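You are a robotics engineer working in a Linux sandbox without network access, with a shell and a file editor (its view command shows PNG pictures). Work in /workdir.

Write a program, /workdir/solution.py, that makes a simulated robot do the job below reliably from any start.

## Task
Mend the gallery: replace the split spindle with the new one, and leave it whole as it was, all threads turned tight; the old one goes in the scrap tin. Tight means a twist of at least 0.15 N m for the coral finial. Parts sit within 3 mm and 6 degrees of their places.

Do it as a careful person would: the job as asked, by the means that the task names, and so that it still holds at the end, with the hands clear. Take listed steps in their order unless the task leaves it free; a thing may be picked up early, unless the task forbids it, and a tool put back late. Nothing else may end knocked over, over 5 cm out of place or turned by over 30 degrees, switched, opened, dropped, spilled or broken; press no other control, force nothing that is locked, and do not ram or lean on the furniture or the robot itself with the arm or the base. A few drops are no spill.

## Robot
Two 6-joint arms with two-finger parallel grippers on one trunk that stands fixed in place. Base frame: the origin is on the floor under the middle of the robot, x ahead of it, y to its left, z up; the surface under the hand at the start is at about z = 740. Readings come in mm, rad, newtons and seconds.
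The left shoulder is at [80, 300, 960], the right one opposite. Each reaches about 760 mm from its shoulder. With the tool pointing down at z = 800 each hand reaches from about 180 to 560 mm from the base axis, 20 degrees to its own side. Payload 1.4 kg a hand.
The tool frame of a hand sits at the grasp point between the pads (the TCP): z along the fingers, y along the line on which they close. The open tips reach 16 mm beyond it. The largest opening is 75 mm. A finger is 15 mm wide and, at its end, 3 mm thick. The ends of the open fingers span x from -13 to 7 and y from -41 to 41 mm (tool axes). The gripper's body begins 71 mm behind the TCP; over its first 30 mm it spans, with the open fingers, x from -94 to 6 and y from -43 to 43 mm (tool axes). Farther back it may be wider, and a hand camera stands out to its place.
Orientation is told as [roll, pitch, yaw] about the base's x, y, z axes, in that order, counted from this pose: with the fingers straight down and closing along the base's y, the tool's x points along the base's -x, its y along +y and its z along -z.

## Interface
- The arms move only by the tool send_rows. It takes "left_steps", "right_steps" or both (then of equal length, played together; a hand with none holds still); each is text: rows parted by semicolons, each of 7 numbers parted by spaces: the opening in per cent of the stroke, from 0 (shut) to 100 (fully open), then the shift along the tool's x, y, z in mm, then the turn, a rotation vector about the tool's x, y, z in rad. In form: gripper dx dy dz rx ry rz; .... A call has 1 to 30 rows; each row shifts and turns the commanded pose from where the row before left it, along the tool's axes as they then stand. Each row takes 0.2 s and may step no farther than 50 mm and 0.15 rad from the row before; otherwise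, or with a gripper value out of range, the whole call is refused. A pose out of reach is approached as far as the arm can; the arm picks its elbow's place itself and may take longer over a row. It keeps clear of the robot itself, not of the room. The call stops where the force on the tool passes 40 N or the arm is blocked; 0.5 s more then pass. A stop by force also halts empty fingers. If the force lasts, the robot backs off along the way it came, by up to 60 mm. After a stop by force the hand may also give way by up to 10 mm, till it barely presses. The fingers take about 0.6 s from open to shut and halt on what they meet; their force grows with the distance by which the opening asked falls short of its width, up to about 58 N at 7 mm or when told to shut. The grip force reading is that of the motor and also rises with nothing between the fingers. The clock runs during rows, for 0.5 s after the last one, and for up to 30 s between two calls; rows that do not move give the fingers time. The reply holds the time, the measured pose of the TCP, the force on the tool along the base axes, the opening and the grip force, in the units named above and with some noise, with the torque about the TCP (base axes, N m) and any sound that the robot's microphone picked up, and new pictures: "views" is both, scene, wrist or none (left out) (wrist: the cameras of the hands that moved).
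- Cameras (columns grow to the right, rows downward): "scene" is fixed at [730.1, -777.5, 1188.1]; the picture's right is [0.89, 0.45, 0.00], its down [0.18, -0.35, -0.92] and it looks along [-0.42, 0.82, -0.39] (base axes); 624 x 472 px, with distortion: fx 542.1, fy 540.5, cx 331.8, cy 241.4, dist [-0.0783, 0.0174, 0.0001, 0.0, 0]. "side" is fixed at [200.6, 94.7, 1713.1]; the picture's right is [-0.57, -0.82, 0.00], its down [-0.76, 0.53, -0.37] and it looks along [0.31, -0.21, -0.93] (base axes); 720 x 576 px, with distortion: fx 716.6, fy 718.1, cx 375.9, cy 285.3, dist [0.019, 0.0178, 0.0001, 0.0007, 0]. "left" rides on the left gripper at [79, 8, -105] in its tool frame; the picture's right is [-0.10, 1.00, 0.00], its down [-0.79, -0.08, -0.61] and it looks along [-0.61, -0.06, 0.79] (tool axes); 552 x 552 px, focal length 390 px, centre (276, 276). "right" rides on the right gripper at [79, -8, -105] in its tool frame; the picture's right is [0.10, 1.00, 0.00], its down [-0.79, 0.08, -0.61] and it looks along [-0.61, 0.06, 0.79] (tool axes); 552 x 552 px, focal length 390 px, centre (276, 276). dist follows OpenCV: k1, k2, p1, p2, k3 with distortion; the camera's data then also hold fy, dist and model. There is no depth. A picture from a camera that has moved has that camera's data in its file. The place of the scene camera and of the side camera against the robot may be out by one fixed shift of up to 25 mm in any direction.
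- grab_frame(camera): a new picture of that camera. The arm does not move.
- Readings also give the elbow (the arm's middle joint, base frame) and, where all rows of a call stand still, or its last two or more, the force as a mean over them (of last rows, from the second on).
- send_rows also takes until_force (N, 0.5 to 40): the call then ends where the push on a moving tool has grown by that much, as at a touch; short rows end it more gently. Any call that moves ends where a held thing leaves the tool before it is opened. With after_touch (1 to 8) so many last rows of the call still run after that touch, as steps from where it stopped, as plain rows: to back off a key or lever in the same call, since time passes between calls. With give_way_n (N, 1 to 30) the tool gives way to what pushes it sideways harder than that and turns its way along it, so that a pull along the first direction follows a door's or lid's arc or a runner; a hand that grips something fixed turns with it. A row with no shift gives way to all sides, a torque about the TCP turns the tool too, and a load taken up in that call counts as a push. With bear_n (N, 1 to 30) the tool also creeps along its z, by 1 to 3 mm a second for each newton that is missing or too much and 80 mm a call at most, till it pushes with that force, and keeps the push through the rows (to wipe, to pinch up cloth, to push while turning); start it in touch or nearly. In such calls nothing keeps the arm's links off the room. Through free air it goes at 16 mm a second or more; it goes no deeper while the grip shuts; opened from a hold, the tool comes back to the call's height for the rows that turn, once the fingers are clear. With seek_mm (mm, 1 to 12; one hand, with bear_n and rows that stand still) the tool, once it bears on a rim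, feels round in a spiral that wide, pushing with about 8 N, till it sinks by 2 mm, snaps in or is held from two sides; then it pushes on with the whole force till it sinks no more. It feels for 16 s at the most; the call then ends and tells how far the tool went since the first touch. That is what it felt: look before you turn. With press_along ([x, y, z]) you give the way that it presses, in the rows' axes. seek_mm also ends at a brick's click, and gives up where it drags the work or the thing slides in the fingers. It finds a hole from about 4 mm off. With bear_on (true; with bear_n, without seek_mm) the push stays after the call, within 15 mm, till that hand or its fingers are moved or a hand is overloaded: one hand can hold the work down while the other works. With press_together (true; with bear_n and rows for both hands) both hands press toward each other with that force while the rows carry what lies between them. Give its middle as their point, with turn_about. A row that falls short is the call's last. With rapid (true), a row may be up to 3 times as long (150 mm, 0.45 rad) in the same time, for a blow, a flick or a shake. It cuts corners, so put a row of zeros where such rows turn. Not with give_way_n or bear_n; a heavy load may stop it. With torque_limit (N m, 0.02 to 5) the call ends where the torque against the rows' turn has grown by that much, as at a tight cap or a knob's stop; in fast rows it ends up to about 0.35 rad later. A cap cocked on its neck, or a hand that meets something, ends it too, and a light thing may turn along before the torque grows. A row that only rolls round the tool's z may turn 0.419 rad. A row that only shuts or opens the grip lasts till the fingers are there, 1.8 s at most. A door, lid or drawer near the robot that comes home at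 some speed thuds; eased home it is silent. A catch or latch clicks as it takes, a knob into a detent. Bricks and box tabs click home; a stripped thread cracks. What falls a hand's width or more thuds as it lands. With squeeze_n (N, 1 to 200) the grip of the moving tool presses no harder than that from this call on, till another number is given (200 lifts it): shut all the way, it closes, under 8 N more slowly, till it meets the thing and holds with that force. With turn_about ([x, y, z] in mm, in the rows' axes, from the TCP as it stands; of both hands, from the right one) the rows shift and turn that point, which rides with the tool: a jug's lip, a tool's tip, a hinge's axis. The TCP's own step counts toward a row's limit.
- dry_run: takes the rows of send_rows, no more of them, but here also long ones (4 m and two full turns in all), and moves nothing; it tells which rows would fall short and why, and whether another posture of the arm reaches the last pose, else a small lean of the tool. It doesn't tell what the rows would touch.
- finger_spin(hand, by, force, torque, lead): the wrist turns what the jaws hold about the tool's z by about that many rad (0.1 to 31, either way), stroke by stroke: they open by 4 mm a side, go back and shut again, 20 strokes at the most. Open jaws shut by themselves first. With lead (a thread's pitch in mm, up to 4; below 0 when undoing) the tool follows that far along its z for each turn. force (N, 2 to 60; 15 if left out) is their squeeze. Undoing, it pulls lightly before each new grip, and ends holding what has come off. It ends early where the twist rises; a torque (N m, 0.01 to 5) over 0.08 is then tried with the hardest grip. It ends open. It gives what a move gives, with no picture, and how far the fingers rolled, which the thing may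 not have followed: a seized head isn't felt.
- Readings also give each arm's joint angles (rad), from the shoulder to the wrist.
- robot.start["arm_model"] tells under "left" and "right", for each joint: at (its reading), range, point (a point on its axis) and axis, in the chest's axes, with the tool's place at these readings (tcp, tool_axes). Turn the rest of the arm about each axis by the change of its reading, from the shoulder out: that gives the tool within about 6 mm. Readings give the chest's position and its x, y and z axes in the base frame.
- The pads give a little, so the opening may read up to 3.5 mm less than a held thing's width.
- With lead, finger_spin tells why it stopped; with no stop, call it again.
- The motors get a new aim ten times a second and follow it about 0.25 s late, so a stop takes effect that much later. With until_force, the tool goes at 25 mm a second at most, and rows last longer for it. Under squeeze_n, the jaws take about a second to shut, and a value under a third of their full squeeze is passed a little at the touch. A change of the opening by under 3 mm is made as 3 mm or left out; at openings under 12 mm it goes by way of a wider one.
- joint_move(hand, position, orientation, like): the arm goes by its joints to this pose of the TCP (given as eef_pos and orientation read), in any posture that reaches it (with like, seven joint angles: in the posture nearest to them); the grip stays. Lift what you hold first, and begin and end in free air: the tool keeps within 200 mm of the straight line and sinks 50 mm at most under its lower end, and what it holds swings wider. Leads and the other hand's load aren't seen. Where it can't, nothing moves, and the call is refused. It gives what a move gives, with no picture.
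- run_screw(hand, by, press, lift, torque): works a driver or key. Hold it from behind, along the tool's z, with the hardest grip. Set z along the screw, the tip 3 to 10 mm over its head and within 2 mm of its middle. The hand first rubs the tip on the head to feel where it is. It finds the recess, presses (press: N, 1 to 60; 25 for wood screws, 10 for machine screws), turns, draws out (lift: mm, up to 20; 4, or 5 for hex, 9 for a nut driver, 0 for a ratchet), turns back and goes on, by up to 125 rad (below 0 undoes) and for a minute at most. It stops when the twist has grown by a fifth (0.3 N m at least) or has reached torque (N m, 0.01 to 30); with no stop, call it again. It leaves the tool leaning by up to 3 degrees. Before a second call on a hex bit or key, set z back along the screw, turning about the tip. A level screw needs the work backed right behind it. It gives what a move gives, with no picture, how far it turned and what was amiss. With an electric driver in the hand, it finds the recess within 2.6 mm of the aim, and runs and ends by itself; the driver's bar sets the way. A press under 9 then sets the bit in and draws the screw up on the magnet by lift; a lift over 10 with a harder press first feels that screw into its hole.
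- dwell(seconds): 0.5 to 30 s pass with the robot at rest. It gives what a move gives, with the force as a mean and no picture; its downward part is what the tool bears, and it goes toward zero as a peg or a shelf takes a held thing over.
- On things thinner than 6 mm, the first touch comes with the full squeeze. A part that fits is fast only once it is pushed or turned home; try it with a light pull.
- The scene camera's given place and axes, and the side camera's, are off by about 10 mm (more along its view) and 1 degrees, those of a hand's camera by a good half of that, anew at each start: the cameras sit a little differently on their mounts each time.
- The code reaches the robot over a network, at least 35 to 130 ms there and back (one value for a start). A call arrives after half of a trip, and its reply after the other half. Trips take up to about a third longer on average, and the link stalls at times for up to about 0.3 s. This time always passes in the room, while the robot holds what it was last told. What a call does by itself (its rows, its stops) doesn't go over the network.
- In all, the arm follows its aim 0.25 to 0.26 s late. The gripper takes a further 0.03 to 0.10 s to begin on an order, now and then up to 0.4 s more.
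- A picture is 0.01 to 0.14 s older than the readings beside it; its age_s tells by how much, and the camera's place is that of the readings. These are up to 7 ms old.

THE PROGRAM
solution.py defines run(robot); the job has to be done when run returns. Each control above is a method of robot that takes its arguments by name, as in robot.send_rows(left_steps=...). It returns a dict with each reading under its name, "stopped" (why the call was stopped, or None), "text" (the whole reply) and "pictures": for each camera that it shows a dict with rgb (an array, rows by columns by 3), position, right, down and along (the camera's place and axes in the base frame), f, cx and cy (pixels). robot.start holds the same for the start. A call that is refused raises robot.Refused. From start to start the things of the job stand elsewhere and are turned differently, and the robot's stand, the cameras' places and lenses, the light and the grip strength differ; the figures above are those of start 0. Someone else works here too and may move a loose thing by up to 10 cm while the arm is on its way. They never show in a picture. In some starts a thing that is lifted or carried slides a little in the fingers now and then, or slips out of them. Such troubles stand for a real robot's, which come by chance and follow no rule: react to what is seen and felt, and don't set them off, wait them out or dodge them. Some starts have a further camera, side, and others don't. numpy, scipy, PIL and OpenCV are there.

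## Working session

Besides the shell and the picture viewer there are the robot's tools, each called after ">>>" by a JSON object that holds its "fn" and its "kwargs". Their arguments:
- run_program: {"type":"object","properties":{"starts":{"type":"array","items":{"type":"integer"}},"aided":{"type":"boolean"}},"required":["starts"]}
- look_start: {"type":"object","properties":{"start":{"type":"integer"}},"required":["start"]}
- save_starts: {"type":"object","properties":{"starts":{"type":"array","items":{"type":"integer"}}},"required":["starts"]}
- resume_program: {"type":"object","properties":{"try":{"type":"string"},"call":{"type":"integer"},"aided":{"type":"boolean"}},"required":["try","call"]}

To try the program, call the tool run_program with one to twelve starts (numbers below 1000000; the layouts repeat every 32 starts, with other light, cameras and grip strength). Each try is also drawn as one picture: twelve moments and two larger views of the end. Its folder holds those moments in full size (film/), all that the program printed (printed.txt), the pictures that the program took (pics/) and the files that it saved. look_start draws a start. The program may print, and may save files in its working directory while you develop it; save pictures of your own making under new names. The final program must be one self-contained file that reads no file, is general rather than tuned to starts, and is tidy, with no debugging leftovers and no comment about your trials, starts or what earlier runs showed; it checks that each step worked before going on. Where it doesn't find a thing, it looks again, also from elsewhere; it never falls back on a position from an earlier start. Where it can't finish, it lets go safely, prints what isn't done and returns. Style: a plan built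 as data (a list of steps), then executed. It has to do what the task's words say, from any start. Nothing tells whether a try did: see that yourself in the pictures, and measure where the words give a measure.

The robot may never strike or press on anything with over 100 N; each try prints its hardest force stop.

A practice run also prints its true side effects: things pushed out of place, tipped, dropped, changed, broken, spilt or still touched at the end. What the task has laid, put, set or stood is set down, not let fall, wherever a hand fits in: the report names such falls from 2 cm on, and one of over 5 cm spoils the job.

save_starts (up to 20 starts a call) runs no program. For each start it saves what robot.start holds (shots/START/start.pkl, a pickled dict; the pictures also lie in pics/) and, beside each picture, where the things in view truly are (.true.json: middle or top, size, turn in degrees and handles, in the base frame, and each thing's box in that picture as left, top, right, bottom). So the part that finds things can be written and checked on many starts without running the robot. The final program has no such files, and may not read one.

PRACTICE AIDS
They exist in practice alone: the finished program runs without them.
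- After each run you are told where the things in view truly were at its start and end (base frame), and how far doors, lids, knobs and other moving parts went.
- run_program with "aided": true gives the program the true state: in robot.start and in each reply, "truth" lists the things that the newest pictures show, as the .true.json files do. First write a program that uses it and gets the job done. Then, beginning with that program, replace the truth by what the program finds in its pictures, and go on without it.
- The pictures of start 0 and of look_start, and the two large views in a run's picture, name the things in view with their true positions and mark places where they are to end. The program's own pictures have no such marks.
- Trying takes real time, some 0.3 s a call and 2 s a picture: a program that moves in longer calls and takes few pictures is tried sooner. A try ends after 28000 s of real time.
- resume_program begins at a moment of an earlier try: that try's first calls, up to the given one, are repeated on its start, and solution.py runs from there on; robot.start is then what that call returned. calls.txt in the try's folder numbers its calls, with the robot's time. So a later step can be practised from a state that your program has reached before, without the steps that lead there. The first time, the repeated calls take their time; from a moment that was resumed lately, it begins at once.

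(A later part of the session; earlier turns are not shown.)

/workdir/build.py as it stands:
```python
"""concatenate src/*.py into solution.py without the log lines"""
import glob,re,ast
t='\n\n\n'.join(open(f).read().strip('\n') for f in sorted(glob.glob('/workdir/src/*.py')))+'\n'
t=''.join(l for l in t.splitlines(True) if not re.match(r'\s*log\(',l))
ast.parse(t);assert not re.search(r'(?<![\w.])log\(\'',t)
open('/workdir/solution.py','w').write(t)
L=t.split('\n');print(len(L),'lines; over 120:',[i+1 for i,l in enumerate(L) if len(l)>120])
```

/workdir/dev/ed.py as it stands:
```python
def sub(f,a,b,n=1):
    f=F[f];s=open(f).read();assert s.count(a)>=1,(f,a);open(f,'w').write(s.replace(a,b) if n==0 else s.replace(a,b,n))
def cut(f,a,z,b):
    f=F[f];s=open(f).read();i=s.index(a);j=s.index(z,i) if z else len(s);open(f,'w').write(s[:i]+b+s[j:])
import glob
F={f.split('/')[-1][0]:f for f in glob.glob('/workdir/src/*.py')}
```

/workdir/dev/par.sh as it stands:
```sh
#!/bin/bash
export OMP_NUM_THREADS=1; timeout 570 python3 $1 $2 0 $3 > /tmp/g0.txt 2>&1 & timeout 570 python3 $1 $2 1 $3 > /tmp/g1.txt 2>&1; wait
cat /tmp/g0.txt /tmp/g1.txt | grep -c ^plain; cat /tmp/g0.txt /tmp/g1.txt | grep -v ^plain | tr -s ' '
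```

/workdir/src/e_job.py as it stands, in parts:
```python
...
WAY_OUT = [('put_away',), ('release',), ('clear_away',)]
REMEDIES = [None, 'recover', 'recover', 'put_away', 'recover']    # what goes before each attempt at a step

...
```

```bash
cd /workdir; cmp solution.py dev/bars.py; cat dev/bars.py; cat bias.sh; cat dev/full.py; cat dev/wrap.py
```

```text
import sys
sys.path.insert(0,'/workdir/dev')
from wrap import *
import re
@guard
def run(robot):
    i,job=begin(robot)
    enter=m.Job.enter;rng=np.random.default_rng(int(re.search(r'start(\d+)',os.getcwd()).group(1)));D=list(m.DABS)
    def e(s,arm,pose,depths,witness=None):
        if arm.part.kind.long:
            for k in range(3):
                b=np.array([*rng.normal(0,1,2),rng.choice([-1,1])*rng.uniform(.5,1.1)]);log('BIAS',b);m.DABS=[d+b for d in np.array(D[:5])]
                try: enter(s,arm,pose,depths,witness);log('BIAS ok')
                except m.Trouble as t: log('BIAS failed',t)
                s.lift(arm,pose)
            m.DABS=D;log('BIAS none')
        return enter(s,arm,pose,depths,witness)
    m.Job.enter=e
    steps(job,i,15)
for d in runs/$1_*; do echo == $d; awk '/===== 13/,/===== end/' $d/log.txt | grep -E "\] +(BIAS|sinks|TROUBLE|dab)" | python3 -c "
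import sys,re
for l in sys.stdin:
    l=l.split('r]',1)[1].strip()
    if l.startswith('sinks'): a=l.replace('[',' ').replace(']',' ').split();print(('s' if a[1]!='0' else '')+'%.0f'%float(a[5]),end=' ')
    elif 'dab' in l: print('|',end=' ')
    else: print(l[5:90],end='\n' if re.search('ok|fail',l) else ' ')
    "; echo; done
import sys
sys.path.insert(0,'/workdir/dev')
from wrap import *
@guard
def run(robot):
    i,job=begin(robot)
    steps(job,i)
"""dev harness: logs, overlays, checkpoints"""
import sys,os,pickle,time,glob,types,traceback
import numpy as np,cv2
np.set_printoptions(precision=2,suppress=True,linewidth=220)
def load():
    m=types.ModuleType('mend');sys.modules['mend']=m
    for f in sorted(glob.glob('/workdir/src/*.py')): exec(compile(open(f).read(),f,'exec'),m.__dict__)
    return m
m=load()
LOG=None;S=types.SimpleNamespace(calls=0,pic=0,t=0,truth=None,real=time.time())
def log(*a):
    if LOG: print(f'[{S.calls} {S.t:.0f}s {time.time()-S.real:.0f}r]',*a,file=LOG,flush=True)
m.log=log
def six(M): return m.untwist(M)*[1,1,1,57.3,57.3,57.3]
LAST={}
def changes(tr):
    if not hasattr(S,'G'):
        import json,re
        n=int(re.search(r'start(\d+)',os.getcwd()).group(1))%32
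        c=[t for f in glob.glob(f'/workdir/shots/{n}/pics/*.true.json') for t in json.load(open(f))['things'] if t['name']=='oak capping strip'][0]
        S.G=m.inv(m.shift(*c['centre'][:2],752)@m.turn(z=c['yaw']));S.yaw=c['yaw']
    for t in tr:
        if 'centre' not in t or 'tilt' not in t or not any(k in t['name'] for k in('spindle','rail','strip','collar','finial','dresser','tin','board')): continue
        v=np.r_[m.carry(S.G,t['centre']),t['tilt'],t.get('yaw',0)*('finial' in t['name'])/3];L=LAST.setdefault(t['name'],[])
        if 'finial' in t['name'] or 'collar' in t['name'] or t['name']=='spindle': L=LAST.setdefault((t['name'],round(v[0]/45),round(v[1]/45)),[])
        if not any(abs(v-w).max()<1.1 for w in L[-1:]):
            L.append(v)
            if S.t>30: log('  TRUE',t['name'],v[:3].round(0),'tilt',t['tilt'],'yaw',t.get('yaw',0)-S.yaw)
class Robot:
    def __init__(s,r): s.r=r;s.start=r.start;s.Refused=r.Refused
    def __getattr__(s,n):
        if n.startswith('__'): raise AttributeError(n)
        def f(**k):
            r=getattr(s.r,n)(**k);S.calls+=1;S.t=r.get('time',S.t)
            if 'truth' in r and r.get('pictures'): S.truth=r['truth'];changes(r['truth'])
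            ex=[l for l in r['text'].split('\n') if not l.startswith(('head pan','left_','right_','time','chest','taken','left joints','right joints'))and l.strip()]
            if r['stopped'] or ex: log('   !!',n,r['stopped'],ex)
            return r
        return f
def patch():
    V=m.View;init,fit=V.__init__,V.fit
    def i(s,p):
        init(s,p);S.pic+=1;s.id=S.pic;s.k=0;cv2.imwrite(f'v{s.id:03d}.png',s.rgb[:,:,::-1])
    def f(s,shapes,frame,cov,others,pitch=3,breadth=1.):
        r=fit(s,shapes,frame,cov,others,pitch,breadth)
        P=s.outline(shapes,r.pose,others,pitch)[0]
        with open('fits.pkl','ab') as o: pickle.dump((s.id,s.k,s.pixels(m.carry(r.pose,P)).astype(np.float32)),o)
        s.k+=1
        log(f'  fit v{s.id}',shapes[0][0].paint,len(shapes),f'share {r.share:.2f} n {r.count}','off',None if r.offset is None else r.offset*[1,1,1,57.3,57.3,57.3])
        return r
    V.__init__,V.fit=i,f
    send=m.Arm.go
    def sd(s,**k):
        j=s.rows;r=send(s,**k);who='<'.join(x.name for x in traceback.extract_stack()[-2:-4:-1])
        A=s.pose_at(s.aim)
        log(s.side[0],who,len(j),'pad',m.carry(s.pose,m.PAD),'err',(s.pose-A)[:3,3],'F',s.read('contact_force'),s.read('ft_torque'),'op',s.read('opening'),s.read('gripper_force'),k or '')
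        return r
    m.Arm.go=sd
def checkpoint(job,i):
    keep=[(a.robot,getattr(a,'view',None),a.reply) for a in job.arms]
    for a in job.arms: a.robot=None;a.view=None;a.reply={k:v for k,v in a.reply.items() if k!='pictures'}
    pickle.dump((i,job),open(f'ck{S.calls}.pkl','wb'))
    for a,k in zip(job.arms,keep): a.robot,a.view,a.reply=k
def begin(robot,resume=None):
    global LOG
    LOG=open('log.txt','w');patch();robot=Robot(robot)
    if resume:
        i,job=pickle.load(open(resume,'rb'));S.calls=int(resume.split('ck')[-1][:-4])
        for a in job.arms: a.robot=robot;a.rows=[]
    else: i,job=0,m.Job(robot)
    return i,job
def steps(job,i=0,stop=None):
    for k in range(i,len(m.PLAN) if stop is None else stop):
        a,*d=m.PLAN[k];checkpoint(job,k);log('=====',k,a,d,f'real {time.time()-S.real:.0f}');
        if not m.attempt(job.arms[0].robot,job,a,*d):
            log('GIVE UP');print('GAVE UP at',k)
            for st in m.WAY_OUT: m.attempt(job.arms[0].robot,job,*st)
            break
    checkpoint(job,stop)
    log('===== end',f'real {time.time()-S.real:.0f} cpu {time.process_time():.0f}')
def truth(*names):
    for t in S.truth or []:
        if any(n in t['name'] for n in names): log('  TRUE',t['name'],t.get('centre'),t.get('yaw'),t.get('tilt'),t.get('foot_top_z'))
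def guard(main):
    def run(robot):
        try: main(robot)
        except Exception as e: log(traceback.format_exc());print('EXC',repr(e))
    return run
def snapshot(job,file,**extra):
    keep=[(a.robot,getattr(a,'view',None),a.reply) for a in job.arms]
    for a in job.arms: a.view_id=getattr(getattr(a,'view',None),'id',None);a.robot=None;a.view=None;a.reply={k:v for k,v in a.reply.items() if k!='pictures'}
    pickle.dump((job,extra),open(file,'wb'))
    for a,k in zip(job.arms,keep): a.robot,a.view,a.reply=k
def arm_drop(job,frac):
    """open the fingers at this share of the next loaded travel"""
    S.drop=frac
    if getattr(S,'droppatch',0): return
    S.droppatch=1;go=m.Arm.go
    def g(s,**k):
        if S.drop is not None and s.part and any(x.name=='travel' for x in traceback.extract_stack()):
            n=int(S.drop*len(s.rows));S.drop=None;op=s.opening;N=len(s.rows)
            s.rows=s.rows[:n]+[(j,s.span+7) for j,o in s.rows[n:n+2]]
            log('  DROP',s.part.name,'row',n,'of',N,'at',(s.pose_at(s.rows[-1][0])@s.hold)[:3,3])
            go(s,**k);s.start_afresh(s.chain.inverse(s.told,s.joints)[0]);s.pause(2).grip(op);go(s)
            raise m.Trouble('induced drop')
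        return go(s,**k)
    m.Arm.go=g
TNAME={'finial':'coral finial','collar':'brass collar','cap':'oak capping strip','rail':'gallery rail','split spindle':'split spindle','new spindle':'spindle'}
def true_of(job,part):
    """the truth entry that no other part accounts for"""
    tn=[v for k,v in TNAME.items() if k in part.name][0]
    others=[m.carry(p.pose,p.kind.middle) for p in job.parts.values() if p is not part and p.kind is part.kind]
    c=[t for t in S.truth or [] if t['name']==tn and all(m.norm(m.carry(S.G,t['centre'])-o)>9 for o in others)]
    return c and dict(centre=m.carry(S.G,c[0]['centre']),tilt=c[0].get('tilt'),yaw=c[0].get('yaw',0)-S.yaw,z=np.array(c[0]['foot_top_z'])-752,raw=c[0])
```

>>> {"fn": "run_program", "kwargs": {"starts": [356,377,329], "aided": true}}

```text
start 356: the program ran to its end; ended at 977 s after 500 calls; force stops 0; side effects: none; picture: runs/030_start356/film.png
truly, at the start (base frame, mm): spindle middle [373.0, 204.0, 822.0], turned -45.0 degrees; spindle middle [610.0, -62.0, 796.0], turned -45.0 degrees; spindle middle [437.0, 140.0, 822.0], turned -45.0 degrees; spindle middle [469.0, 108.0, 822.0], turned -45.0 degrees; spindle middle [501.0, 76.0, 822.0], turned -45.0 degrees; gallery rail middle [437.0, 140.0, 859.0], turned -45.0 degrees; oak capping strip middle [437.0, 140.0, 870.0], turned -45.0 degrees; brass collar middle [338.0, 239.0, 878.0], turned -45.0 degrees; brass collar middle [536.0, 41.0, 878.0], turned -45.0 degrees; coral finial middle [338.0, 239.0, 899.0], turned -45.0 degrees; coral finial middle [536.0, 41.0, 899.0], turned -45.0 degrees; split spindle middle [405.0, 172.0, 822.0], turned -45.0 degrees; scrap tray top [239.0, 366.0, 756.0], turned -45.0 degrees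; gallery leaflet middle [582.0, 327.0, 873.0], turned -44.0 degrees; scrap tin middle [239.0, 366.0, 764.0], turned -45.0 degrees; dresser gallery middle [412.0, 115.0, 822.0], turned -45.0 degrees
truly, at the end (base frame, mm): spindle middle [373.0, 204.0, 822.0], turned -45.0 degrees; spindle middle [406.0, 172.0, 822.0], turned -31.0 degrees; spindle middle [437.0, 140.0, 822.0], turned -45.0 degrees; spindle middle [469.0, 108.0, 822.0], turned -45.0 degrees; spindle middle [501.0, 76.0, 822.0], turned -45.0 degrees; gallery rail middle [436.0, 140.0, 859.0], turned -45.0 degrees; oak capping strip middle [437.0, 139.0, 870.0], turned -45.0 degrees; brass collar middle [287.0, 184.0, 795.0], turned -136.0 degrees; brass collar middle [479.0, -10.0, 795.0], turned 0.0 degrees; coral finial middle [321.0, 148.0, 809.0], turned 165.0 degrees; coral finial middle [467.0, -106.0, 769.0], turned -120.0 degrees; split spindle middle [233.0, 367.0, 764.0], turned -105.0 degrees; scrap tray top [239.0, 366.0, 756.0], turned -45.0 degrees; dresser gallery middle [412.0, 115.0, 822.0], turned -45.0 degrees; repair work board middle [391.0, 94.0, 753.0], turned -45.0 degrees; gallery leaflet middle [582.0, 327.0, 873.0], turned -44.0 degrees
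take off rail: stopped in row 7 (left hand): the held thing left the tool; the commanded pose is now the measured one
take off rail: stopped in row 9 (left hand): the held thing left the tool; the commanded pose is now the measured one

start 377: the program ran to its end; ended at 732 s after 384 calls; force stops 0; side effects: none; picture: runs/030_start377/film.png
truly, at the start (base frame, mm): spindle middle [458.0, -70.0, 822.0], turned -90.0 degrees; spindle middle [438.0, -425.0, 796.0], turned -90.0 degrees; spindle middle [458.0, -160.0, 822.0], turned -90.0 degrees; spindle middle [458.0, -205.0, 822.0], turned -90.0 degrees; spindle middle [458.0, -250.0, 822.0], turned -90.0 degrees; gallery rail middle [458.0, -160.0, 859.0], turned -90.0 degrees; oak capping strip middle [458.0, -160.0, 870.0], turned -90.0 degrees; brass collar middle [458.0, -20.0, 878.0], turned -90.0 degrees; brass collar middle [458.0, -300.0, 878.0], turned -90.0 degrees; coral finial middle [458.0, -20.0, 899.0], turned -90.0 degrees; coral finial middle [458.0, -300.0, 899.0], turned -90.0 degrees; split spindle middle [458.0, -115.0, 822.0], turned -90.0 degrees; scrap tray top [478.0, 140.0, 756.0], turned -90.0 degrees; dresser gallery middle [423.0, -160.0, 822.0], turned -90.0 degrees; repair work board middle [393.0, -160.0, 753.0], turned -90.0 degrees; scrap tin middle [478.0, 140.0, 764.0], turned -90.0 degrees
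truly, at the end (base frame, mm): spindle middle [458.0, -69.0, 822.0], turned -90.0 degrees; spindle middle [458.0, -114.0, 822.0], turned -45.0 degrees; spindle middle [458.0, -159.0, 822.0], turned -90.0 degrees; spindle middle [458.0, -204.0, 822.0], turned -90.0 degrees; spindle middle [458.0, -249.0, 822.0], turned -90.0 degrees; gallery rail middle [457.0, -160.0, 859.0], turned -90.0 degrees; oak capping strip middle [458.0, -160.0, 870.0], turned -90.0 degrees; brass collar middle [307.0, 38.0, 755.0], turned -45.0 degrees; brass collar middle [318.0, -425.0, 755.0], turned -121.0 degrees; coral finial middle [385.0, 79.0, 769.0], turned -145.0 degrees; coral finial middle [387.0, -400.0, 769.0], turned 179.0 degrees; split spindle middle [484.0, 153.0, 764.0], turned -44.0 degrees; scrap tray top [478.0, 140.0, 756.0], turned -90.0 degrees; dresser gallery middle [423.0, -159.0, 822.0], turned -90.0 degrees; repair work board middle [393.0, -160.0, 753.0], turned -90.0 degrees; gallery leaflet middle [704.0, -169.0, 873.0], turned -85.0 degrees

start 329: the program ran to its end; ended at 963 s after 506 calls; force stops 0; side effects: none; picture: runs/030_start329/film.png
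truly, at the start (base frame, mm): spindle middle [373.0, 204.0, 822.0], turned -45.0 degrees; spindle middle [610.0, -62.0, 796.0], turned -45.0 degrees; spindle middle [437.0, 140.0, 822.0], turned -45.0 degrees; spindle middle [469.0, 108.0, 822.0], turned -45.0 degrees; spindle middle [501.0, 76.0, 822.0], turned -45.0 degrees; gallery rail middle [437.0, 140.0, 859.0], turned -45.0 degrees; oak capping strip middle [437.0, 140.0, 870.0], turned -45.0 degrees; brass collar middle [338.0, 239.0, 878.0], turned -45.0 degrees; brass collar middle [536.0, 41.0, 878.0], turned -45.0 degrees; coral finial middle [338.0, 239.0, 899.0], turned -45.0 degrees; coral finial middle [536.0, 41.0, 899.0], turned -45.0 degrees; split spindle middle [405.0, 172.0, 822.0], turned -45.0 degrees; scrap tray top [239.0, 366.0, 756.0], turned -45.0 degrees; gallery leaflet middle [599.0, 334.0, 873.0], turned -36.0 degrees; scrap tin middle [239.0, 366.0, 764.0], turned -45.0 degrees; dresser gallery middle [412.0, 115.0, 822.0], turned -45.0 degrees
truly, at the end (base frame, mm): spindle middle [374.0, 203.0, 822.0], turned -45.0 degrees; spindle middle [406.0, 172.0, 822.0], turned -30.0 degrees; spindle middle [437.0, 140.0, 822.0], turned -45.0 degrees; spindle middle [469.0, 108.0, 822.0], turned -45.0 degrees; spindle middle [501.0, 76.0, 822.0], turned -45.0 degrees; gallery rail middle [437.0, 140.0, 859.0], turned -45.0 degrees; oak capping strip middle [438.0, 140.0, 870.0], turned -45.0 degrees; brass collar middle [285.0, 185.0, 795.0], turned -132.0 degrees; brass collar middle [478.0, -12.0, 795.0], turned -15.0 degrees; coral finial middle [320.0, 151.0, 809.0], turned -146.0 degrees; coral finial middle [465.0, -105.0, 769.0], turned -110.0 degrees; split spindle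 middle [234.0, 366.0, 764.0], turned -106.0 degrees; scrap tray top [239.0, 366.0, 756.0], turned -45.0 degrees; dresser gallery middle [413.0, 115.0, 822.0], turned -45.0 degrees; repair work board middle [391.0, 94.0, 753.0], turned -45.0 degrees; gallery leaflet middle [599.0, 334.0, 873.0], turned -36.0 degrees
```

```bash
cd /workdir; ./bias.sh 030; grep -n "TROUBLE\|!!" runs/030_*/log.txt | cut -c1-260 | head -30; grep -c "enter<e" runs/030_*/log.txt
```

```text
== runs/030_start329
[ 0.89 -0.2  -1.09] | 140 s140 | 139 s132 | 139 s139 | 139 s132 127 ok
[-1.43 -0.88 -1.06] | 140 s134 | 139 s132 128 ok
[-1.12 -0.01  0.73] | 129 126 ok
none | 130 127 [-0.39 -1.46 -0.94] | 135 s133 | 139 s133 | 135 s133 | 139 s135 | 135 s133 failed the cap will not go in
[-0.98  1.03 -0.53] | 134 s133 | 139 s132 127 ok
[ 0.75 -1.5  -0.94] | 139 s133 | 139 s132 | 136 s133 | 139 s132 129 ok
none | 131 127 
== runs/030_start356
[-0.29  0.28  0.66] | 134 s133 | 130 126 ok
[-0.61 -0.33  0.93] | 139 s133 | 138 s132 | 133 s132 | 134 s132 | 134 s132 failed the rail will not go in
[-1.76 -0.03 -1.07] | 139 s132 127 ok
none | 131 127 [ 1.62  0.16 -0.62] | 135 s132 127 ok
[-0.59  0.24 -0.58] | 135 s131 127 ok
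[ 1.06 -1.08 -0.98] | 137 s129 | 134 s131 | 136 s133 | 139 s131 127 ok
none | 135 s131 127 
== runs/030_start377
[ 0.67 -0.84 -0.63] | 139 s131 126 ok
[-0.68 -0.78 -0.66] | 139 s132 128 ok
[-1.14  1.62  0.95] | 139 s130 125 ok
none | 139 s132 125 [-0.01 -1.82  0.95] | 135 s133 | 133 s130 | 135 s131 127 ok
[ 2.08  1.59 -0.7 ] | 130 126 ok
[-1.28  0.69 -0.8 ] | 139 s131 124 ok
none | 139 s132 125 
runs/030_start356/log.txt:477:[180 445s 888r]    !! send_rows stopped in row 7 (left hand): the held thing left the tool; the commanded pose is now the measured one ['stopped in row 7 (left hand): the held thing left the tool; the commanded pose is now the mea
runs/030_start356/log.txt:478:[180 445s 888r] TROUBLE stopped in row 7 (left hand): the held thing left the tool; the commanded pose is now the measured one ['attempt', 'take_off', 'fetch', 'take', 'lift', 'sd', 'go']
runs/030_start356/log.txt:543:[195 487s 951r]    !! send_rows stopped in row 9 (left hand): the held thing left the tool; the commanded pose is now the measured one ['stopped in row 9 (left hand): the held thing left the tool; the commanded pose is now the mea
runs/030_start356/log.txt:544:[195 487s 951r] TROUBLE stopped in row 9 (left hand): the held thing left the tool; the commanded pose is now the measured one ['attempt', 'take_off', 'fetch', 'take', 'lift', 'sd', 'go']
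runs/030_start329/log.txt:56
runs/030_start356/log.txt:44
runs/030_start377/log.txt:19
```

```bash
cd /workdir; sed -n 455,560p runs/030_start356/log.txt | grep -v "  fit v" | cut -c1-250
```

```text
[172 431s 870r]   TRUE oak capping strip [  -4. -153.   12.] tilt 0 yaw -1.0
[172 431s 870r]   confirm cap [  -2.53 -152.91    8.     -0.     -0.     -1.03]
[172 431s 870r] ===== 9 take_off ['rail', [(0, -150, 17)]] real 870
[173 436s 874r] l travel<take 15 pad [  0.52  -1.46 136.74] err [ 0.48 -1.43  0.73] F [-0.5  0.   0.4] [-0.02  0.    0.08] op 36.2 0.0 
[174 436s 875r]   confirm rail [  0.     0.04 100.    -0.    -0.     0.02]
[175 438s 878r] l take<fetch 10 pad [  0.11  -1.27 112.92] err [ 0.09 -1.26 -0.59] F [-0.6  0.5  0.4] [0.04 0.02 0.01] op 36.2 0.0 
[176 438s 879r]   confirm rail [ -0.     0.05 100.    -0.    -0.     0.04]
[177 441s 881r] l take<fetch 10 pad [ -0.62  -0.48 112.16] err [-0.66 -1.14 -1.7 ] F [-1.1  0.   0.1] [ 0.02 -0.01  0.02] op 36.2 0.1 
[178 441s 882r]   confirm rail [  0.     0.01 100.    -0.    -0.     0.  ]
[179 443s 884r] l take<fetch 1 pad [ -0.23  -1.32 112.  ] err [-0.47 -2.01 -1.86] F [-2.4  1.5 -0.1] [-0.09 -0.08 -0.01] op 21.5 39.8 {'squeeze_n': 200}
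[180 445s 888r]    !! send_rows stopped in row 7 (left hand): the held thing left the tool; the commanded pose is now the measured one ['stopped in row 7 (left hand): the held thing left the tool; the commanded pose is now the measured one']
[180 445s 888r] TROUBLE stopped in row 7 (left hand): the held thing left the tool; the commanded pose is now the measured one ['attempt', 'take_off', 'fetch', 'take', 'lift', 'sd', 'go']
[183 448s 892r] l withdraw<recover 1 pad [ -0.45  -1.26 143.38] err [-0.08 -0.33 -0.37] F [-0.7  0.1 -0.9] [ 0.02 -0.04  0.02] op 39.7 0.0 {'squeeze_n': 200}
[184 452s 895r] l travel<views_of 15 pad [-144.58  -74.86  250.65] err [-2.38 -0.57 -0.6 ] F [ 0.3  0.1 -0.7] [ 0.03 -0.03  0.01] op 74.5 0.1 
[186 472s 929r] l travel<views_of 13 pad [ -73.11 -129.03  246.98] err [-0.18 -0.22 -0.72] F [-1.  2. -1.] [0.02 0.01 0.02] op 74.5 0.1 
[188 477s 935r] l travel<views_of 16 pad [ -1.76 -12.07 179.68] err [ 0.14  0.4  -0.78] F [-1.3 -1.5 -0.9] [0.03 0.03 0.02] op 74.5 0.0 
[189 477s 937r]   examine [ 200.82  165.66  169.84   52.87  -95.96   37.98  -42.67 -103.3 ] 326.27503974562796 350.0
[189 477s 937r]   spot rail [  0.   0. 107.] 0.0 [-0.6   0.21 99.87 -0.07  0.03  0.  ] 0.8918918918918919
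[190 481s 940r] l travel<take 11 pad [ -0.5   -0.04 134.68] err [-0.49 -0.03 -1.32] F [-0.5  0.2  0.4] [-0.02 -0.02  0.  ] op 35.7 0.0 
[191 481s 941r]   confirm rail [  0.     0.04 100.    -0.    -0.    -0.  ]
[192 483s 944r] l take<fetch 10 pad [ -0.05  -0.28 112.41] err [-0.03 -0.29 -1.09] F [0.5 0.2 0.3] [0.01 0.03 0.03] op 35.7 0.2 
[193 483s 945r]   confirm rail [  0.     0.   100.    -0.    -0.     0.01]
[194 485s 947r] l take<fetch 1 pad [ -0.55   0.13 111.64] err [-0.56 -0.07 -1.82] F [-1.7  0.2  0.1] [ 0.   -0.09 -0.01] op 21.5 39.8 {'squeeze_n': 200}
[195 487s 951r]    !! send_rows stopped in row 9 (left hand): the held thing left the tool; the commanded pose is now the measured one ['stopped in row 9 (left hand): the held thing left the tool; the commanded pose is now the measured one']
[195 487s 951r] TROUBLE stopped in row 9 (left hand): the held thing left the tool; the commanded pose is now the measured one ['attempt', 'take_off', 'fetch', 'take', 'lift', 'sd', 'go']
[198 490s 954r] l withdraw<recover 1 pad [ -0.47  -0.15 151.33] err [-0.21 -0.36 -0.09] F [-0.1  0.2 -0.1] [-0.03  0.01 -0.02] op 39.7 0.1 {'squeeze_n': 200}
[199 494s 957r] l travel<views_of 15 pad [-144.23  -74.86  250.94] err [-2.06 -0.55 -0.32] F [0.9 0.1 0.1] [ 0.03  0.02 -0.04] op 74.8 0.0 
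```

```bash
cd /workdir/dev; cat > /tmp/e1.py <<'E'
from ed import *
sub('e',"REMEDIES = [None, 'recover', 'recover', 'put_away', 'recover']    #","REMEDIES = [None] + 2 * ['recover', 'recover', 'put_away']    #")
E
PYTHONPATH=. python3 /tmp/e1.py; export OMP_NUM_THREADS=1; time ./par.sh t27.py "[0,23,4,3]" 12
```

```text
48
real	3m15.871s
user	6m25.812s
sys	0m1.097s
```

```bash
cd /workdir; cat src/d_arm.py
```

```text
# ---------------------------------------------------------------- the arms

class Part:
    """A loose thing: its home, the berths where it may wait, and where it was last known to be."""

    def __init__(self, name, kind, home):
        self.name, self.kind, self.home, self.pose = name, kind, home, home
        self.shapes = [(kind.solid, SAME), *kind.holes]
        self.held = self.lost = self.astray = False
        self.berths = []

    @property
    def seated(self):
        return self.pose is self.home and not self.held and self.kind is not TIN

    @property
    def berthed(self):
        return not (self.held or self.astray) and any(norm(self.pose[:3, 3] - berth) < 12 for berth in self.berths)

    def over_home(self, pose):
        return norm((pose - self.home)[:2, 3]) < 8 and not lying(pose)

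    def threaded(self, pose):
        """Whether it may sit on a stud or in a socket."""
        return self.over_home(pose) or not lying(pose) and (pose[2, 3] > POST_TOP - 10 or not self.kind.stands_alone)


class Scene:
    def __init__(self):
        self.parts, self.arms, self.touches = {}, [], 0
        self.blocked = []    # poses that a hand has failed to get into

    def add(self, name, kind, home):
        self.parts[name] = Part(name, kind, home)

    def shapes(self, wanted):
        return [shape for part in self.parts.values() if not part.held and wanted(part)
                for shape in moved(part.pose, TIN_SHELL if part.kind is TIN else part.shapes)]

    def everything(self, but=None):
        return GALLERY + BOARD + FITTINGS + self.shapes(lambda part: part is not but)

    def ground(self, xs, ys, but=None):
        """The points of the level surfaces on which things come to rest, at these places."""
        sky = np.array([0, 0, 20000])
        rays = unit(np.c_[xs, ys, np.zeros_like(xs)] - sky)
        level = self.shapes(lambda part: not (part is but or part.seated or part.lost or part.kind.round))
        depth, _ = cast(moved(shift(*-sky), GALLERY[:1] + BOARD + SURROUNDS[:1] + level), rays)
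        return sky + rays * np.minimum(depth, 20012)[:, None]

    def levelled(self, part, pose):
        """The nearest pose in which a part lies flat on the ground."""
        up = pose[:3, :3] @ (np.sign(pose[2, :3]) * np.eye(3)[abs(pose[2, :3]).argmax()])
        turned = twist(np.r_[0, 0, 0, unit(np.cross(up, (0, 0, 1))) * np.arccos(min(up[2], 1))]) @ pose
        turned[:3, 3] = 0
        line = part.kind.middle + np.outer(range(-150, 151, 5) if part.kind.long else [0], (1, 0, 0))
        xs, ys, _ = carry(pose, line).T
        heights = self.ground(xs, ys, part)[:, 2]
        height = min(heights[:len(xs) // 2 + 1].max(), heights[len(xs) // 2:].max())
        return shift(xs.mean(), ys.mean(), height) @ part.kind.resting(turned)

    def overlap(self, part, poses):
        """How deep a part reaches into other things in each of these poses."""
        corners = part.kind.solid.corners
        skin = np.linspace(corners, corners * (-1, 1, 1), 65 if part.kind.long else 1).reshape(-1, 3)
        points = np.vstack([skin, (skin + part.kind.middle) / 2])
        others = GALLERY + BOARD + FITTINGS + self.shapes(lambda other: other is not part and not other.lost)
        return -clearance(others, poses, np.c_[points, np.zeros(len(points))], 0)

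    def slid(self, part, way):
        """Where a part comes to rest if it is slid so far; None if something is in its way or it would fall."""
        end, beyond = (self.levelled(part, shift(*way + more * unit(way)) @ part.pose) for more in (0, 13))
        depths = self.overlap(part, np.linspace(part.pose, end, 12))
        return end if depths.max() < depths[0] + 2 and carry(part.pose - beyond, part.kind.middle)[2] < 12 else None

    def settled(self, part, seen):
        """The pose of a part as it was seen, but set in its home or flat on the ground if it nearly is so."""
        kind = part.kind
        if kind.either_way_up and lean(seen) > 90:
            seen = seen @ kind.about_middle(turn(x=180))
        marks = [(x, 0, 0) for x in POSTS] if kind.long else [(0, 0, 0), kind.middle]
        if abs(carry(seen - part.home, marks)).max() < 2:
            return part.home
        level = self.levelled(part, seen)
        flat = level[2, :3] @ seen[2, :3] > 0.98 and (kind.long or abs(seen[2, 2]) > 0.9)
        return level if flat and abs(carry(seen - level, marks)).max() < 3 else seen

    def roomiest(self, part, poses):
        """Those of these poses of a part that have the most room round them."""
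        others = self.shapes(lambda other: other is not part and not other.seated)
        room = clearance(others, poses, part_balls(part, SAME), 22)
        return poses[room > room.max() - 1]

    def free_berths(self, part):
        return self.roomiest(part, shift(*np.transpose(part.berths)))


class Chain:
    """An arm's six joints as the robot describes them."""
    MOVING = [0, 1, 3, 4, 5, 6]

    def __init__(self, start, side):
        model, chest = start['arm_model'][side], np.array(start['chest position'])
        self.rest, self.limits, points, axes = (
            np.array(model[key])[self.MOVING] for key in ('at', 'range', 'point', 'axis'))
        self.points, self.axes = points + chest, unit(axes)
        self.screws = np.zeros((6, 4, 4))
        self.screws[:, :3, :3] = np.cross(np.eye(3), self.axes[:, None])
        self.screws[:, :3, 3] = np.cross(self.points, self.axes)
        self.tool = twist(np.r_[model['tcp'] + chest,
                                Rotation.from_matrix(np.transpose(model['tool_axes'])).as_rotvec()])
        upper_arm, forearm = unit(np.diff(points[1:4], axis=0))
        self.limits[2, 0] = self.rest[2] - np.arccos(upper_arm @ forearm) + 0.2

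    def links(self, joints):
        angles = (joints - self.rest)[..., None, None]
        turns = SAME + np.sin(angles) * self.screws + (1 - np.cos(angles)) * (self.screws @ self.screws)
        links = [turns[..., 0, :, :]]
        for index in range(1, 6):
            links.append(links[-1] @ turns[..., index, :, :])
        return np.stack(links, -3)

    def forward(self, joints):
        return self.links(joints)[..., -1, :, :] @ self.tool

    def inverse(self, goals, near=None):
        """The joints for these poses, and by how much they miss them. Close by, the place goes before the turn."""
        joints = np.zeros(goals.shape[:-2] + (6,)) + (self.rest if near is None else near)
        (low, high), lever = self.limits.T, 200 if near is None else 50
        if near is None:
            away = goals[..., :2, 3] - self.points[0, :2]
            joints[..., 0], joints[..., 5] = np.arctan2(away[..., 1], away[..., 0]), 0
        for _ in range(30):
            links = self.links(joints)
            pose = links[..., -1, :, :] @ self.tool
            miss = np.concatenate([(goals - pose)[..., :3, 3], lever * untwist(goals @ inv(pose))[..., 3:]], -1)
            if abs(miss).max() < 1e-4 * lever:
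                break
            axes = (links[..., :3, :3] @ self.axes[..., None])[..., 0]
            points = (links[..., :3, :3] @ self.points[..., None])[..., 0] + links[..., :3, 3]
            slope = np.concatenate([np.cross(axes, pose[..., None, :3, 3] - points), lever * axes], -1)
            slope[np.where((slope @ miss[..., None])[..., 0] < 0, joints <= low, joints >= high)] = 0
            step = np.linalg.solve(slope @ np.swapaxes(slope, -1, -2) + 25 * np.eye(6),
                                   slope @ miss[..., None])[..., 0]
            step /= np.maximum(1, abs(step).max(-1, keepdims=True) / 0.4)
            joints = np.clip(joints + step, low, high)
        return joints, norm(miss, axis=-1)


# How far the true arm may differ from its readings: the pose of its base, the zeros of its joints,
# their play, which changes as the arm moves, and the pose of the fingers on the wrist. Last comes
# the drift of the board in the gallery's frame, since the gallery stands loose on it.
BASE, ZEROS, PLAY, WRIST, DRIFT = (slice(first, first + 6) for first in range(0, 30, 6))
DOUBT = np.r_[25, 25, 6, np.radians([0.7, 0.7, 7]), np.radians([0.5, 0.6, 0.6, 4, 3, 3]),
              np.radians([0.1, 0.1, 0.15, 0.25, 0.25, 0.2]), 1, 1, 1, np.radians([0.6, 0.6, 0.6]),
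              0.8, 0.8, 0.01, np.radians([0.002, 0.002, 0.3])]
FRICTION_LAG = np.radians([0.22, 0.4, 0.35, 0.3, 0.3, 0.28])
TAKE_UP = np.radians([0.4, 0, 0, 0, 0.5, 0.5])
WRIST_POINT = (-44, 0, -190)
ROW_GRAIN = np.repeat([0.1, 0.001], 3)    # rows are played no finer than this
EASE = (6, 4)    # speeds are averaged over so many rows, lest the springy joints be set swinging


class Arm:
    def __init__(self, robot, side, scene):
        self.robot, self.side, self.scene = robot, side, scene
        self.chain = Chain(robot.start, side)
        self.assume(SAME)
        self.opening, self.at_work = STROKE, False
        self.part = self.hold = self.span = None
        self.take_readings(robot.start)
        self.start_afresh(self.joints)
        self.looked_from, self.touches_seen = self.joints, 0
        self.mount = self.find_fingers(robot.start['pictures'][side])

    # ------------------------------------------------------------ readings and true poses

    def read(self, name):
        return np.array(self.reply[f'{self.side}_{name}'])

    def take_readings(self, reply):
        self.reply = reply
        turned = Rotation.from_euler('xyz', self.read('orientation')).as_rotvec()
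        self.joints, _ = self.chain.inverse(twist(np.r_[self.read('eef_pos'), turned]) @ DOWN,
                                            self.read('joint angles')[Chain.MOVING])

    def assume(self, base):
        """Forget what has been learnt, and begin with this guess of the robot's pose."""
        self.base, self.errors, self.cov = base, 0 * DOUBT, np.diag(DOUBT ** 2)

    def start_afresh(self, joints):
        """Drop the gathered rows, and go on from the joints that the arm is now told."""
        self.aim, self.told = joints, self.chain.forward(joints)
        self.lead, self.rows = np.zeros(6), []

    def stand(self, errors):
        """The robot's frame in that of the gallery."""
        return twist(errors[..., DRIFT]) @ twist(errors[..., BASE]) @ self.base

    def pose_at(self, joints, errors=None):
        errors = self.errors if errors is None else errors
        read = self.chain.forward(joints + errors[..., ZEROS] + errors[..., PLAY])
        return self.stand(errors) @ read @ twist(errors[..., WRIST])

    @property
    def pose(self):
        return self.pose_at(self.joints)

    @property
    def eye(self):
        """The gallery's frame in that of the camera."""
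        return self.mount @ inv(self.pose)

    @property
    def load(self):
        """The pose of the held part."""
        return self.pose @ self.hold

    @property
    def shoulder(self):
        return carry(self.base, self.chain.points[0])

    @property
    def foot(self):
        """The height of the held part's foot; of a long part, at the higher of its holes."""
        return carry(self.load, [(x, 0, 0) for x in ([0] if self.part.kind.round else POSTS)])[:, 2].max()

    def still_holds(self):
        return abs(self.read('opening') - self.span) < 2.5 and self.read('gripper_force') > 4

    def take_up(self, part, pose, grip):
        """Note that the fingers have shut on a part in a pose, and have centred it between them."""
        self.hold = twist(untwist(inv(self.pose) @ pose @ grip) * (1, 0, 1, 0, 1, 0)) @ inv(grip)
        self.part, self.span, part.held = part, self.read('opening'), True

    def put_down(self, pose):
        self.part.pose, self.part.held, self.part.astray, self.part = pose, False, False, None

    def joints_for(self, poses, near=None):
        """The joints for these true poses, and how far they stay from their limits (below 0: no way)."""
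        true, miss = self.chain.inverse(inv(self.stand(self.errors)) @ poses @ inv(twist(self.errors[WRIST])), near)
        joints = true - self.errors[ZEROS] - self.errors[PLAY]
        low, high = self.chain.limits.T
        margin = np.minimum(np.minimum(true, joints) - low, high - np.maximum(true, joints))
        margin[..., 2] = 0.6 * (margin[..., 2] - 0.2)    # a nearly straight arm is unsteady
        return joints, np.where(miss < 0.5, margin.min(-1), -1)

    # ------------------------------------------------------------ looking

    def find_fingers(self, picture):
        """The tool frame as the hand's camera truly sees it."""
        view = View(picture)
        mount = self.read_mount = inv(view.place) @ self.chain.forward(self.joints)
        for breadth in (1.0, 0.3):
            fit = view.fit(moved(mount, finger_shapes(self.read('opening'), 2)), SAME,
                           spread((4, 4, 10), 0.6 * breadth), [(PALM, mount @ shift(z=2))], 1.2, breadth)
            mount = fit.pose @ mount
        return mount

    def picture(self):
        """A picture of the hand's camera, taken with the arm at rest."""
        for _ in range(3):
            view = View(self.robot.grab_frame(camera=self.side)['pictures'][self.side])
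            before, now = self.chain.forward(self.joints), view.place @ self.read_mount
            if norm((now - before)[:3, 3]) < 2:
                break
            log('  moving', norm((now - before)[:3, 3]))
            self.take_readings(self.robot.dwell(seconds=0.5))
        return view

    def hand(self):
        return moved(self.pose, finger_shapes(self.read('opening')) + [(PALM, SAME)])

    def trunk(self):
        return moved(self.stand(self.errors), TRUNK)

    def in_the_way(self):
        """The robot's trunk, the hands and what they hold, in the camera's frame."""
        shapes = self.trunk()
        for arm in self.scene.arms:
            if arm is self or arm.part:
                shapes += arm.hand() + (moved(arm.load, arm.part.shapes) if arm.part else [])
        return moved(self.eye, shapes)

    def learn(self, marks, others, relevant, breadth):
        """Fit landmarks to the newest picture, and correct those errors that are relevant to them."""
        back = inv(self.pose_at(self.joints, relevant * self.errors))
        nudged = self.pose_at(self.joints, relevant * (self.errors + 1e-4 * np.eye(len(DOUBT))))
        slope = -untwist(back @ nudged).T / 1e-4
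        expected = slope @ self.cov @ slope.T + spread(0.25, 0.08)
        others = moved(self.eye, others) + self.in_the_way()
        fit = self.view.fit(moved(back, marks), self.mount, 4 * expected, others, breadth=0.7 * breadth)
        if not fit.sure:
            return fit
        weight = fit.weight / 3 + 1e-4 * inv(expected)
        measured = np.linalg.solve(3 * weight, (fit.weight + inv(4 * expected)) @ fit.offset)
        gain = self.cov @ slope.T @ inv(expected + inv(weight))
        self.errors = self.errors + gain @ measured
        self.cov = self.cov - gain @ slope @ self.cov
        return fit

    def take_bearings(self, view, breadth):
        """Fit the gallery and the board to a first picture, coarse to fine; tell whether both agree with it."""
        self.view, self.looked_from, doubt = view, self.joints, self.cov
        gallery = GALLERY + self.scene.shapes(lambda part: True)
        fit = self.learn(gallery, BOARD + FITTINGS, 1, breadth)
        for narrower in (0.6, 0.3):
            self.cov = doubt
            fit = self.learn(gallery + BOARD, FITTINGS, 1, narrower * breadth)
        return fit.sure and fit.share > 0.7

    def look(self):
        """Take a picture and learn from it where the hand truly is."""
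        self.view = self.picture()
        keep, on_board = np.ones((2, len(DOUBT)))
        keep[PLAY], on_board[DRIFT] = 0.9 * np.exp(-abs(self.joints - self.looked_from).sum()), 0
        growth = 1 - keep ** 2
        growth[DRIFT] = min(0.03 + 0.4 * (self.scene.touches - self.touches_seen), 4)
        self.errors, self.looked_from, self.touches_seen = self.errors * keep, self.joints, self.scene.touches
        self.cov = self.cov * np.outer(keep, keep)

        gallery = GALLERY + self.scene.shapes(lambda part: part.seated and not part.lost)
        rest = FITTINGS + self.scene.shapes(lambda part: not part.seated or part.lost)
        for _ in range(2):
            self.cov = self.cov + np.diag(growth * DOUBT ** 2)
            fits = self.learn(gallery, BOARD + rest, 1, 1.0), self.learn(BOARD, gallery + rest, on_board, 1.0)
            if next((fit.sure for fit in fits if fit.sure or fit.count > 100), True):
                break
            growth[PLAY] = growth[DRIFT] = 16

    def sight(self, part, pose, cov, about=None):
        """Look for a part near a pose in the newest picture: the fit, with its pose in the gallery."""
        about = inv(pose) @ shift(*carry(pose, part.kind.middle)) if about is None else about
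        own = [solid for solid, _ in part.shapes] if part.held else []
        others = moved(self.eye, self.scene.everything(but=part))
        others += [shape for shape in self.in_the_way() if shape[0] not in own]
        fit = self.view.fit(moved(inv(about), part.shapes), self.eye @ pose @ about, cov, others, 1.5)
        fit.pose, fit.cov = inv(self.eye) @ fit.pose @ inv(about), inv(inv(cov) + fit.weight / 20)
        return fit

    def sightings(self, part):
        """Fits of a part wherever the newest picture suggests that it rests."""
        known, view, kind = moved(self.eye, self.scene.everything(but=part)), self.view, part.kind
        view.discount(known, self.in_the_way())
        places = np.vstack([self.scene.ground(*grid(range(-520, 521, 5), range(-290, 131, 5))),
                            grid(range(-160, 161, 5), range(-15, 16, 5), max(part.home[2, 3], 114)).T])
        seen = carry(self.eye, places + (0, 0, 10))
        shown = view.shows(seen) & (norm(seen, axis=1) < 520)
        shown[shown] = cast(known + self.in_the_way(), unit(seen[shown]))[0] > norm(seen[shown], axis=1) - 30
        if kind.long:
            shown = abs(places[:, 0]) < 125
        places, fits = shift(*places[shown].T), []
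        cov = spread((8, 4, 4), (10, 2.5, 1.5)) if kind.long else spread((4, 4, 0.5 + kind.solid.high[2] / 22), 8)

        def scan(some, stances):
            return np.array([view.scan(part.shapes, self.eye @ some @ stance) for stance in stances])

        for stances in kind.stances if len(places) else []:
            scores = scan(places, stances).max(0)
            for _ in range(24 // len(kind.leans)):
                near = (abs(places - places[scores.argmax()])[:, :3, 3] < (30 if kind.long else 12, 12, 12)).all(1)
                stance, place = divmod(scan(places[near], stances).argmax(), near.sum())
                fits.append(self.sight(part, places[near][place] @ stances[stance], cov))
                scores[near] = -1
        return fits

    def look_at_load(self, witness=None):
        """Measure in the newest picture, of this hand or another, how the held part sits in the fingers."""
        about = inv(self.hold) @ shift(*PAD) @ turn(y=-36)
        cov = spread((2.5, 0.2, 2.5), (0.15, 2, 0.15)) if witness else spread((3, 0.5, 3), (0.5, 6, 0.5))
        fit = (witness or self).sight(self.part, self.load, cov, about)
        if fit.share > SEEN:
            change = fit.offset * (1 if witness else self.part.kind.plain_to_see)
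            self.hold = self.hold @ about @ twist(change) @ inv(about)
        return fit.share > SEEN

    # ------------------------------------------------------------ moving: rows gather until go()

    def pause(self, rows=1):
        self.rows += [(self.aim + self.lead, self.opening)] * rows
        return self

    def grip(self, opening):
        self.opening = opening
        self.scene.touches += 1
        return self.pause()

    def follow(self, path, pace=36.0, swing=0.12, ease=()):
        """Along a path of joints, at most so many mm and rad a row, leading the friction."""
        path = np.vstack([self.aim, path])
        steps = inv(self.chain.forward(path[:-1])) @ self.chain.forward(path[1:])
        marks = np.array([(0, 0, 0), WRIST_POINT])
        times = np.r_[0, np.cumsum(np.maximum(norm(carry(steps, marks) - marks, axis=2).max(1) / pace,
                                              norm(untwist(steps)[:, 3:], axis=1) / swing) + 1e-6)]
        speeds = np.ones(int(np.ceil(times[-1] * 0.98)))
        for rows in ease:
            speeds = np.convolve(speeds, np.ones(rows))
        ticks = np.cumsum(speeds) / speeds.sum() * times[-1]
        for joints in np.transpose([np.interp(ticks, times, joint) for joint in path.T]):
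            self.lead = np.clip(self.lead + 2 * (joints - self.aim), -FRICTION_LAG, FRICTION_LAG)
            self.aim = joints
            self.pause()
        return self

    def glide(self, *poses, **speed):
        """Through the poses in straight lines."""
        path = [self.aim]
        for here, there in zip((self.pose_at(self.aim), *poses), poses):
            line = here @ twist(np.linspace(0, 1, 7)[1:, None] * untwist(inv(here) @ there))
            path += list(self.joints_for(line, path[-1])[0])
        return self.follow(path, **speed)

    def descend(self, pose, height=9, up=(0, 0, 1)):
        """Come down on a pose so that every joint ends on a known side of its friction."""
        first, second = shift(*np.outer(up, (height, height - 5))) @ pose
        self.follow([self.joints_for(first, self.aim)[0] + TAKE_UP], pace=15, ease=[4])
        return self.glide(second, pose, pace=5, ease=[5])

    def stir(self, pose, size, skew=0.0):
        """Circle round a pose in rounds that widen to a size and narrow again, and turn to and fro by a skew."""
        place = shift(*pose[:3, 3])
        for angle in np.linspace(0, 6 * np.pi, 25) if size else []:
            x, y, z = min(1, 1.6 * np.sin(angle / 6)) * np.sin([angle + np.pi / 2, angle, 4 / 3 * angle])
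            self.glide(shift(size * x, size * y) @ place @ turn(z=skew * z) @ inv(place) @ pose)
        return self.pause()

    def rise(self, height, pace=10):
        return self.glide(shift(z=height) @ self.pose, pace=pace, ease=[4])

    def go(self, **options):
        """Send the gathered rows."""
        rows, self.rows = self.rows, []
        for first in range(0, len(rows), 30):
            lines = []
            for joints, opening in rows[first:first + 30]:
                goal = self.chain.forward(joints)
                step = ROW_GRAIN * np.round(untwist(inv(self.told) @ goal) / ROW_GRAIN)
                self.told = self.told @ twist(step)
                lines.append(' '.join(f'{number:.3f}' for number in (opening * 100 / STROKE, *step)))
            self.take_readings(self.robot.send_rows(**{f'{self.side}_steps': ';'.join(lines)}, **options))
            if self.reply['stopped'] or 'out of reach' in self.reply['text']:
                self.start_afresh(self.joints)
                if self.reply['stopped'] or norm((self.told - goal)[:3, 3]) > 8:
                    raise Trouble(self.reply['stopped'] or f'the {self.side} arm fell short')

    def bulk(self):
        """A solid round the whole arm and its hand."""
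        joints = [carry(link, point) for link, point in zip(self.chain.links(self.joints), self.chain.points)]
        points = np.vstack([carry(self.stand(self.errors), joints), carry(self.pose, HAND_BALLS[:, :3])])
        return Hull((points[:, None] + 80 * np.r_[np.eye(3), -np.eye(3)]).reshape(-1, 3), 'none')

    def obstacles(self, but=None):
        shapes = self.scene.everything(but) + SURROUNDS + self.trunk()
        for arm in self.scene.arms:
            if arm is not self and arm.part:
                shapes += [(arm.bulk(), SAME)] + moved(arm.load, arm.part.shapes)
        return shapes

    def routes(self, goal):
        """Many paths of joints to a goal: short ones first, and those that keep a load low and in front."""
        line = np.linspace(self.aim, goal, 9)
        detours = shift(0, *grid((0, -45, -90, 60), (0, 20, 45, 80, 130, 200)))[:, None]
        raised = np.random.default_rng(0).normal((0, -1, 0, 0.6, 0, 0), (0.2, 0.5, 0.5, 0.5, 0.1, 0.3), (24, 1, 6))
        lines = np.vstack([self.joints_for(detours @ self.pose_at(line), line)[0],
                           line + np.linspace(0.05, 0.7, 24)[:, None, None] * raised])
        lines = lines.clip(*(self.chain.limits + [0.1, -0.1]).T)
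        ways = np.array([[self.aim, *line[[first, last]], goal] for line in lines
                         for first, last in ((4, 4), (1, 7), (0, 8), (0, 0), (8, 8), (2, 2), (6, 6))])
        lengths = norm(np.diff(ways, axis=1), axis=2)
        if self.part:
            _, y, z = carry(self.pose_at((ways[:, 1:] + ways[:, :-1]) / 2), PAD).T
            lengths *= (1 + z / 40 + np.maximum(y + 40, 0) / 15).T
        for way in ways[lengths.sum(1).argsort()]:
            yield np.vstack([np.linspace(a, b, int(abs(b - a).max() / 0.03) + 2) for a, b in zip(way, way[1:])])

    def route(self, goal):
        """The first path to these joints that keeps clear, or else the least tight; None if all are blocked."""
        balls = np.vstack([HAND_BALLS, finger_balls(self.read('opening'))]
                          + ([part_balls(self.part, self.hold)] if self.part else []))
        obstacles, ends = self.obstacles(), self.pose_at(np.array([self.aim, goal]))
        room, least, best = clearance(obstacles, ends, balls), 12, None
        for path in self.routes(goal):
            poses = self.pose_at(path)
            from_ends = norm(poses[:, None, :3, 3] - ends[:, :3, 3], axis=2)
            lack = (np.minimum(18, (room - 1 + from_ends / 6).min(1)) - clearance(obstacles, poses, balls)).max()
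            if lack <= 0:
                return path
            if lack < least:
                least, best = lack, path
        return best

    def travel(self, pose=None, joints=None):
        """Go to a pose through free air."""
        path = self.route(self.joints_for(pose)[0] if joints is None else joints)
        if path is None:
            raise Trouble(f'the {self.side} arm found no free way')
        self.follow(path, pace=24 if self.part else 36, ease=EASE).go()


def part_balls(part, hold):
    """Balls that fill a held part, in the tool frame."""
    solid = part.kind.solid
    radius = np.median(solid.high - solid.low) / 2
    half = np.maximum((solid.high - solid.low) / 2 - radius, 0)
    line = (solid.low + solid.high) / 2 + np.linspace(-half, half, int(2 * half.max() / radius) + 2)
    return np.c_[carry(hold, line), np.full(len(line), radius)]
```

```bash
cd /workdir; python3 build.py; rm -rf tmp/src_v8; cp -r src tmp/src_v8; cp solution.py tmp/solution_v8.py; python3 -m pyflakes solution.py 2>&1 | head; python3 -c "import solution"
```

```text
1945 lines; over 120: []
python3.13: No module named pyflakes
```

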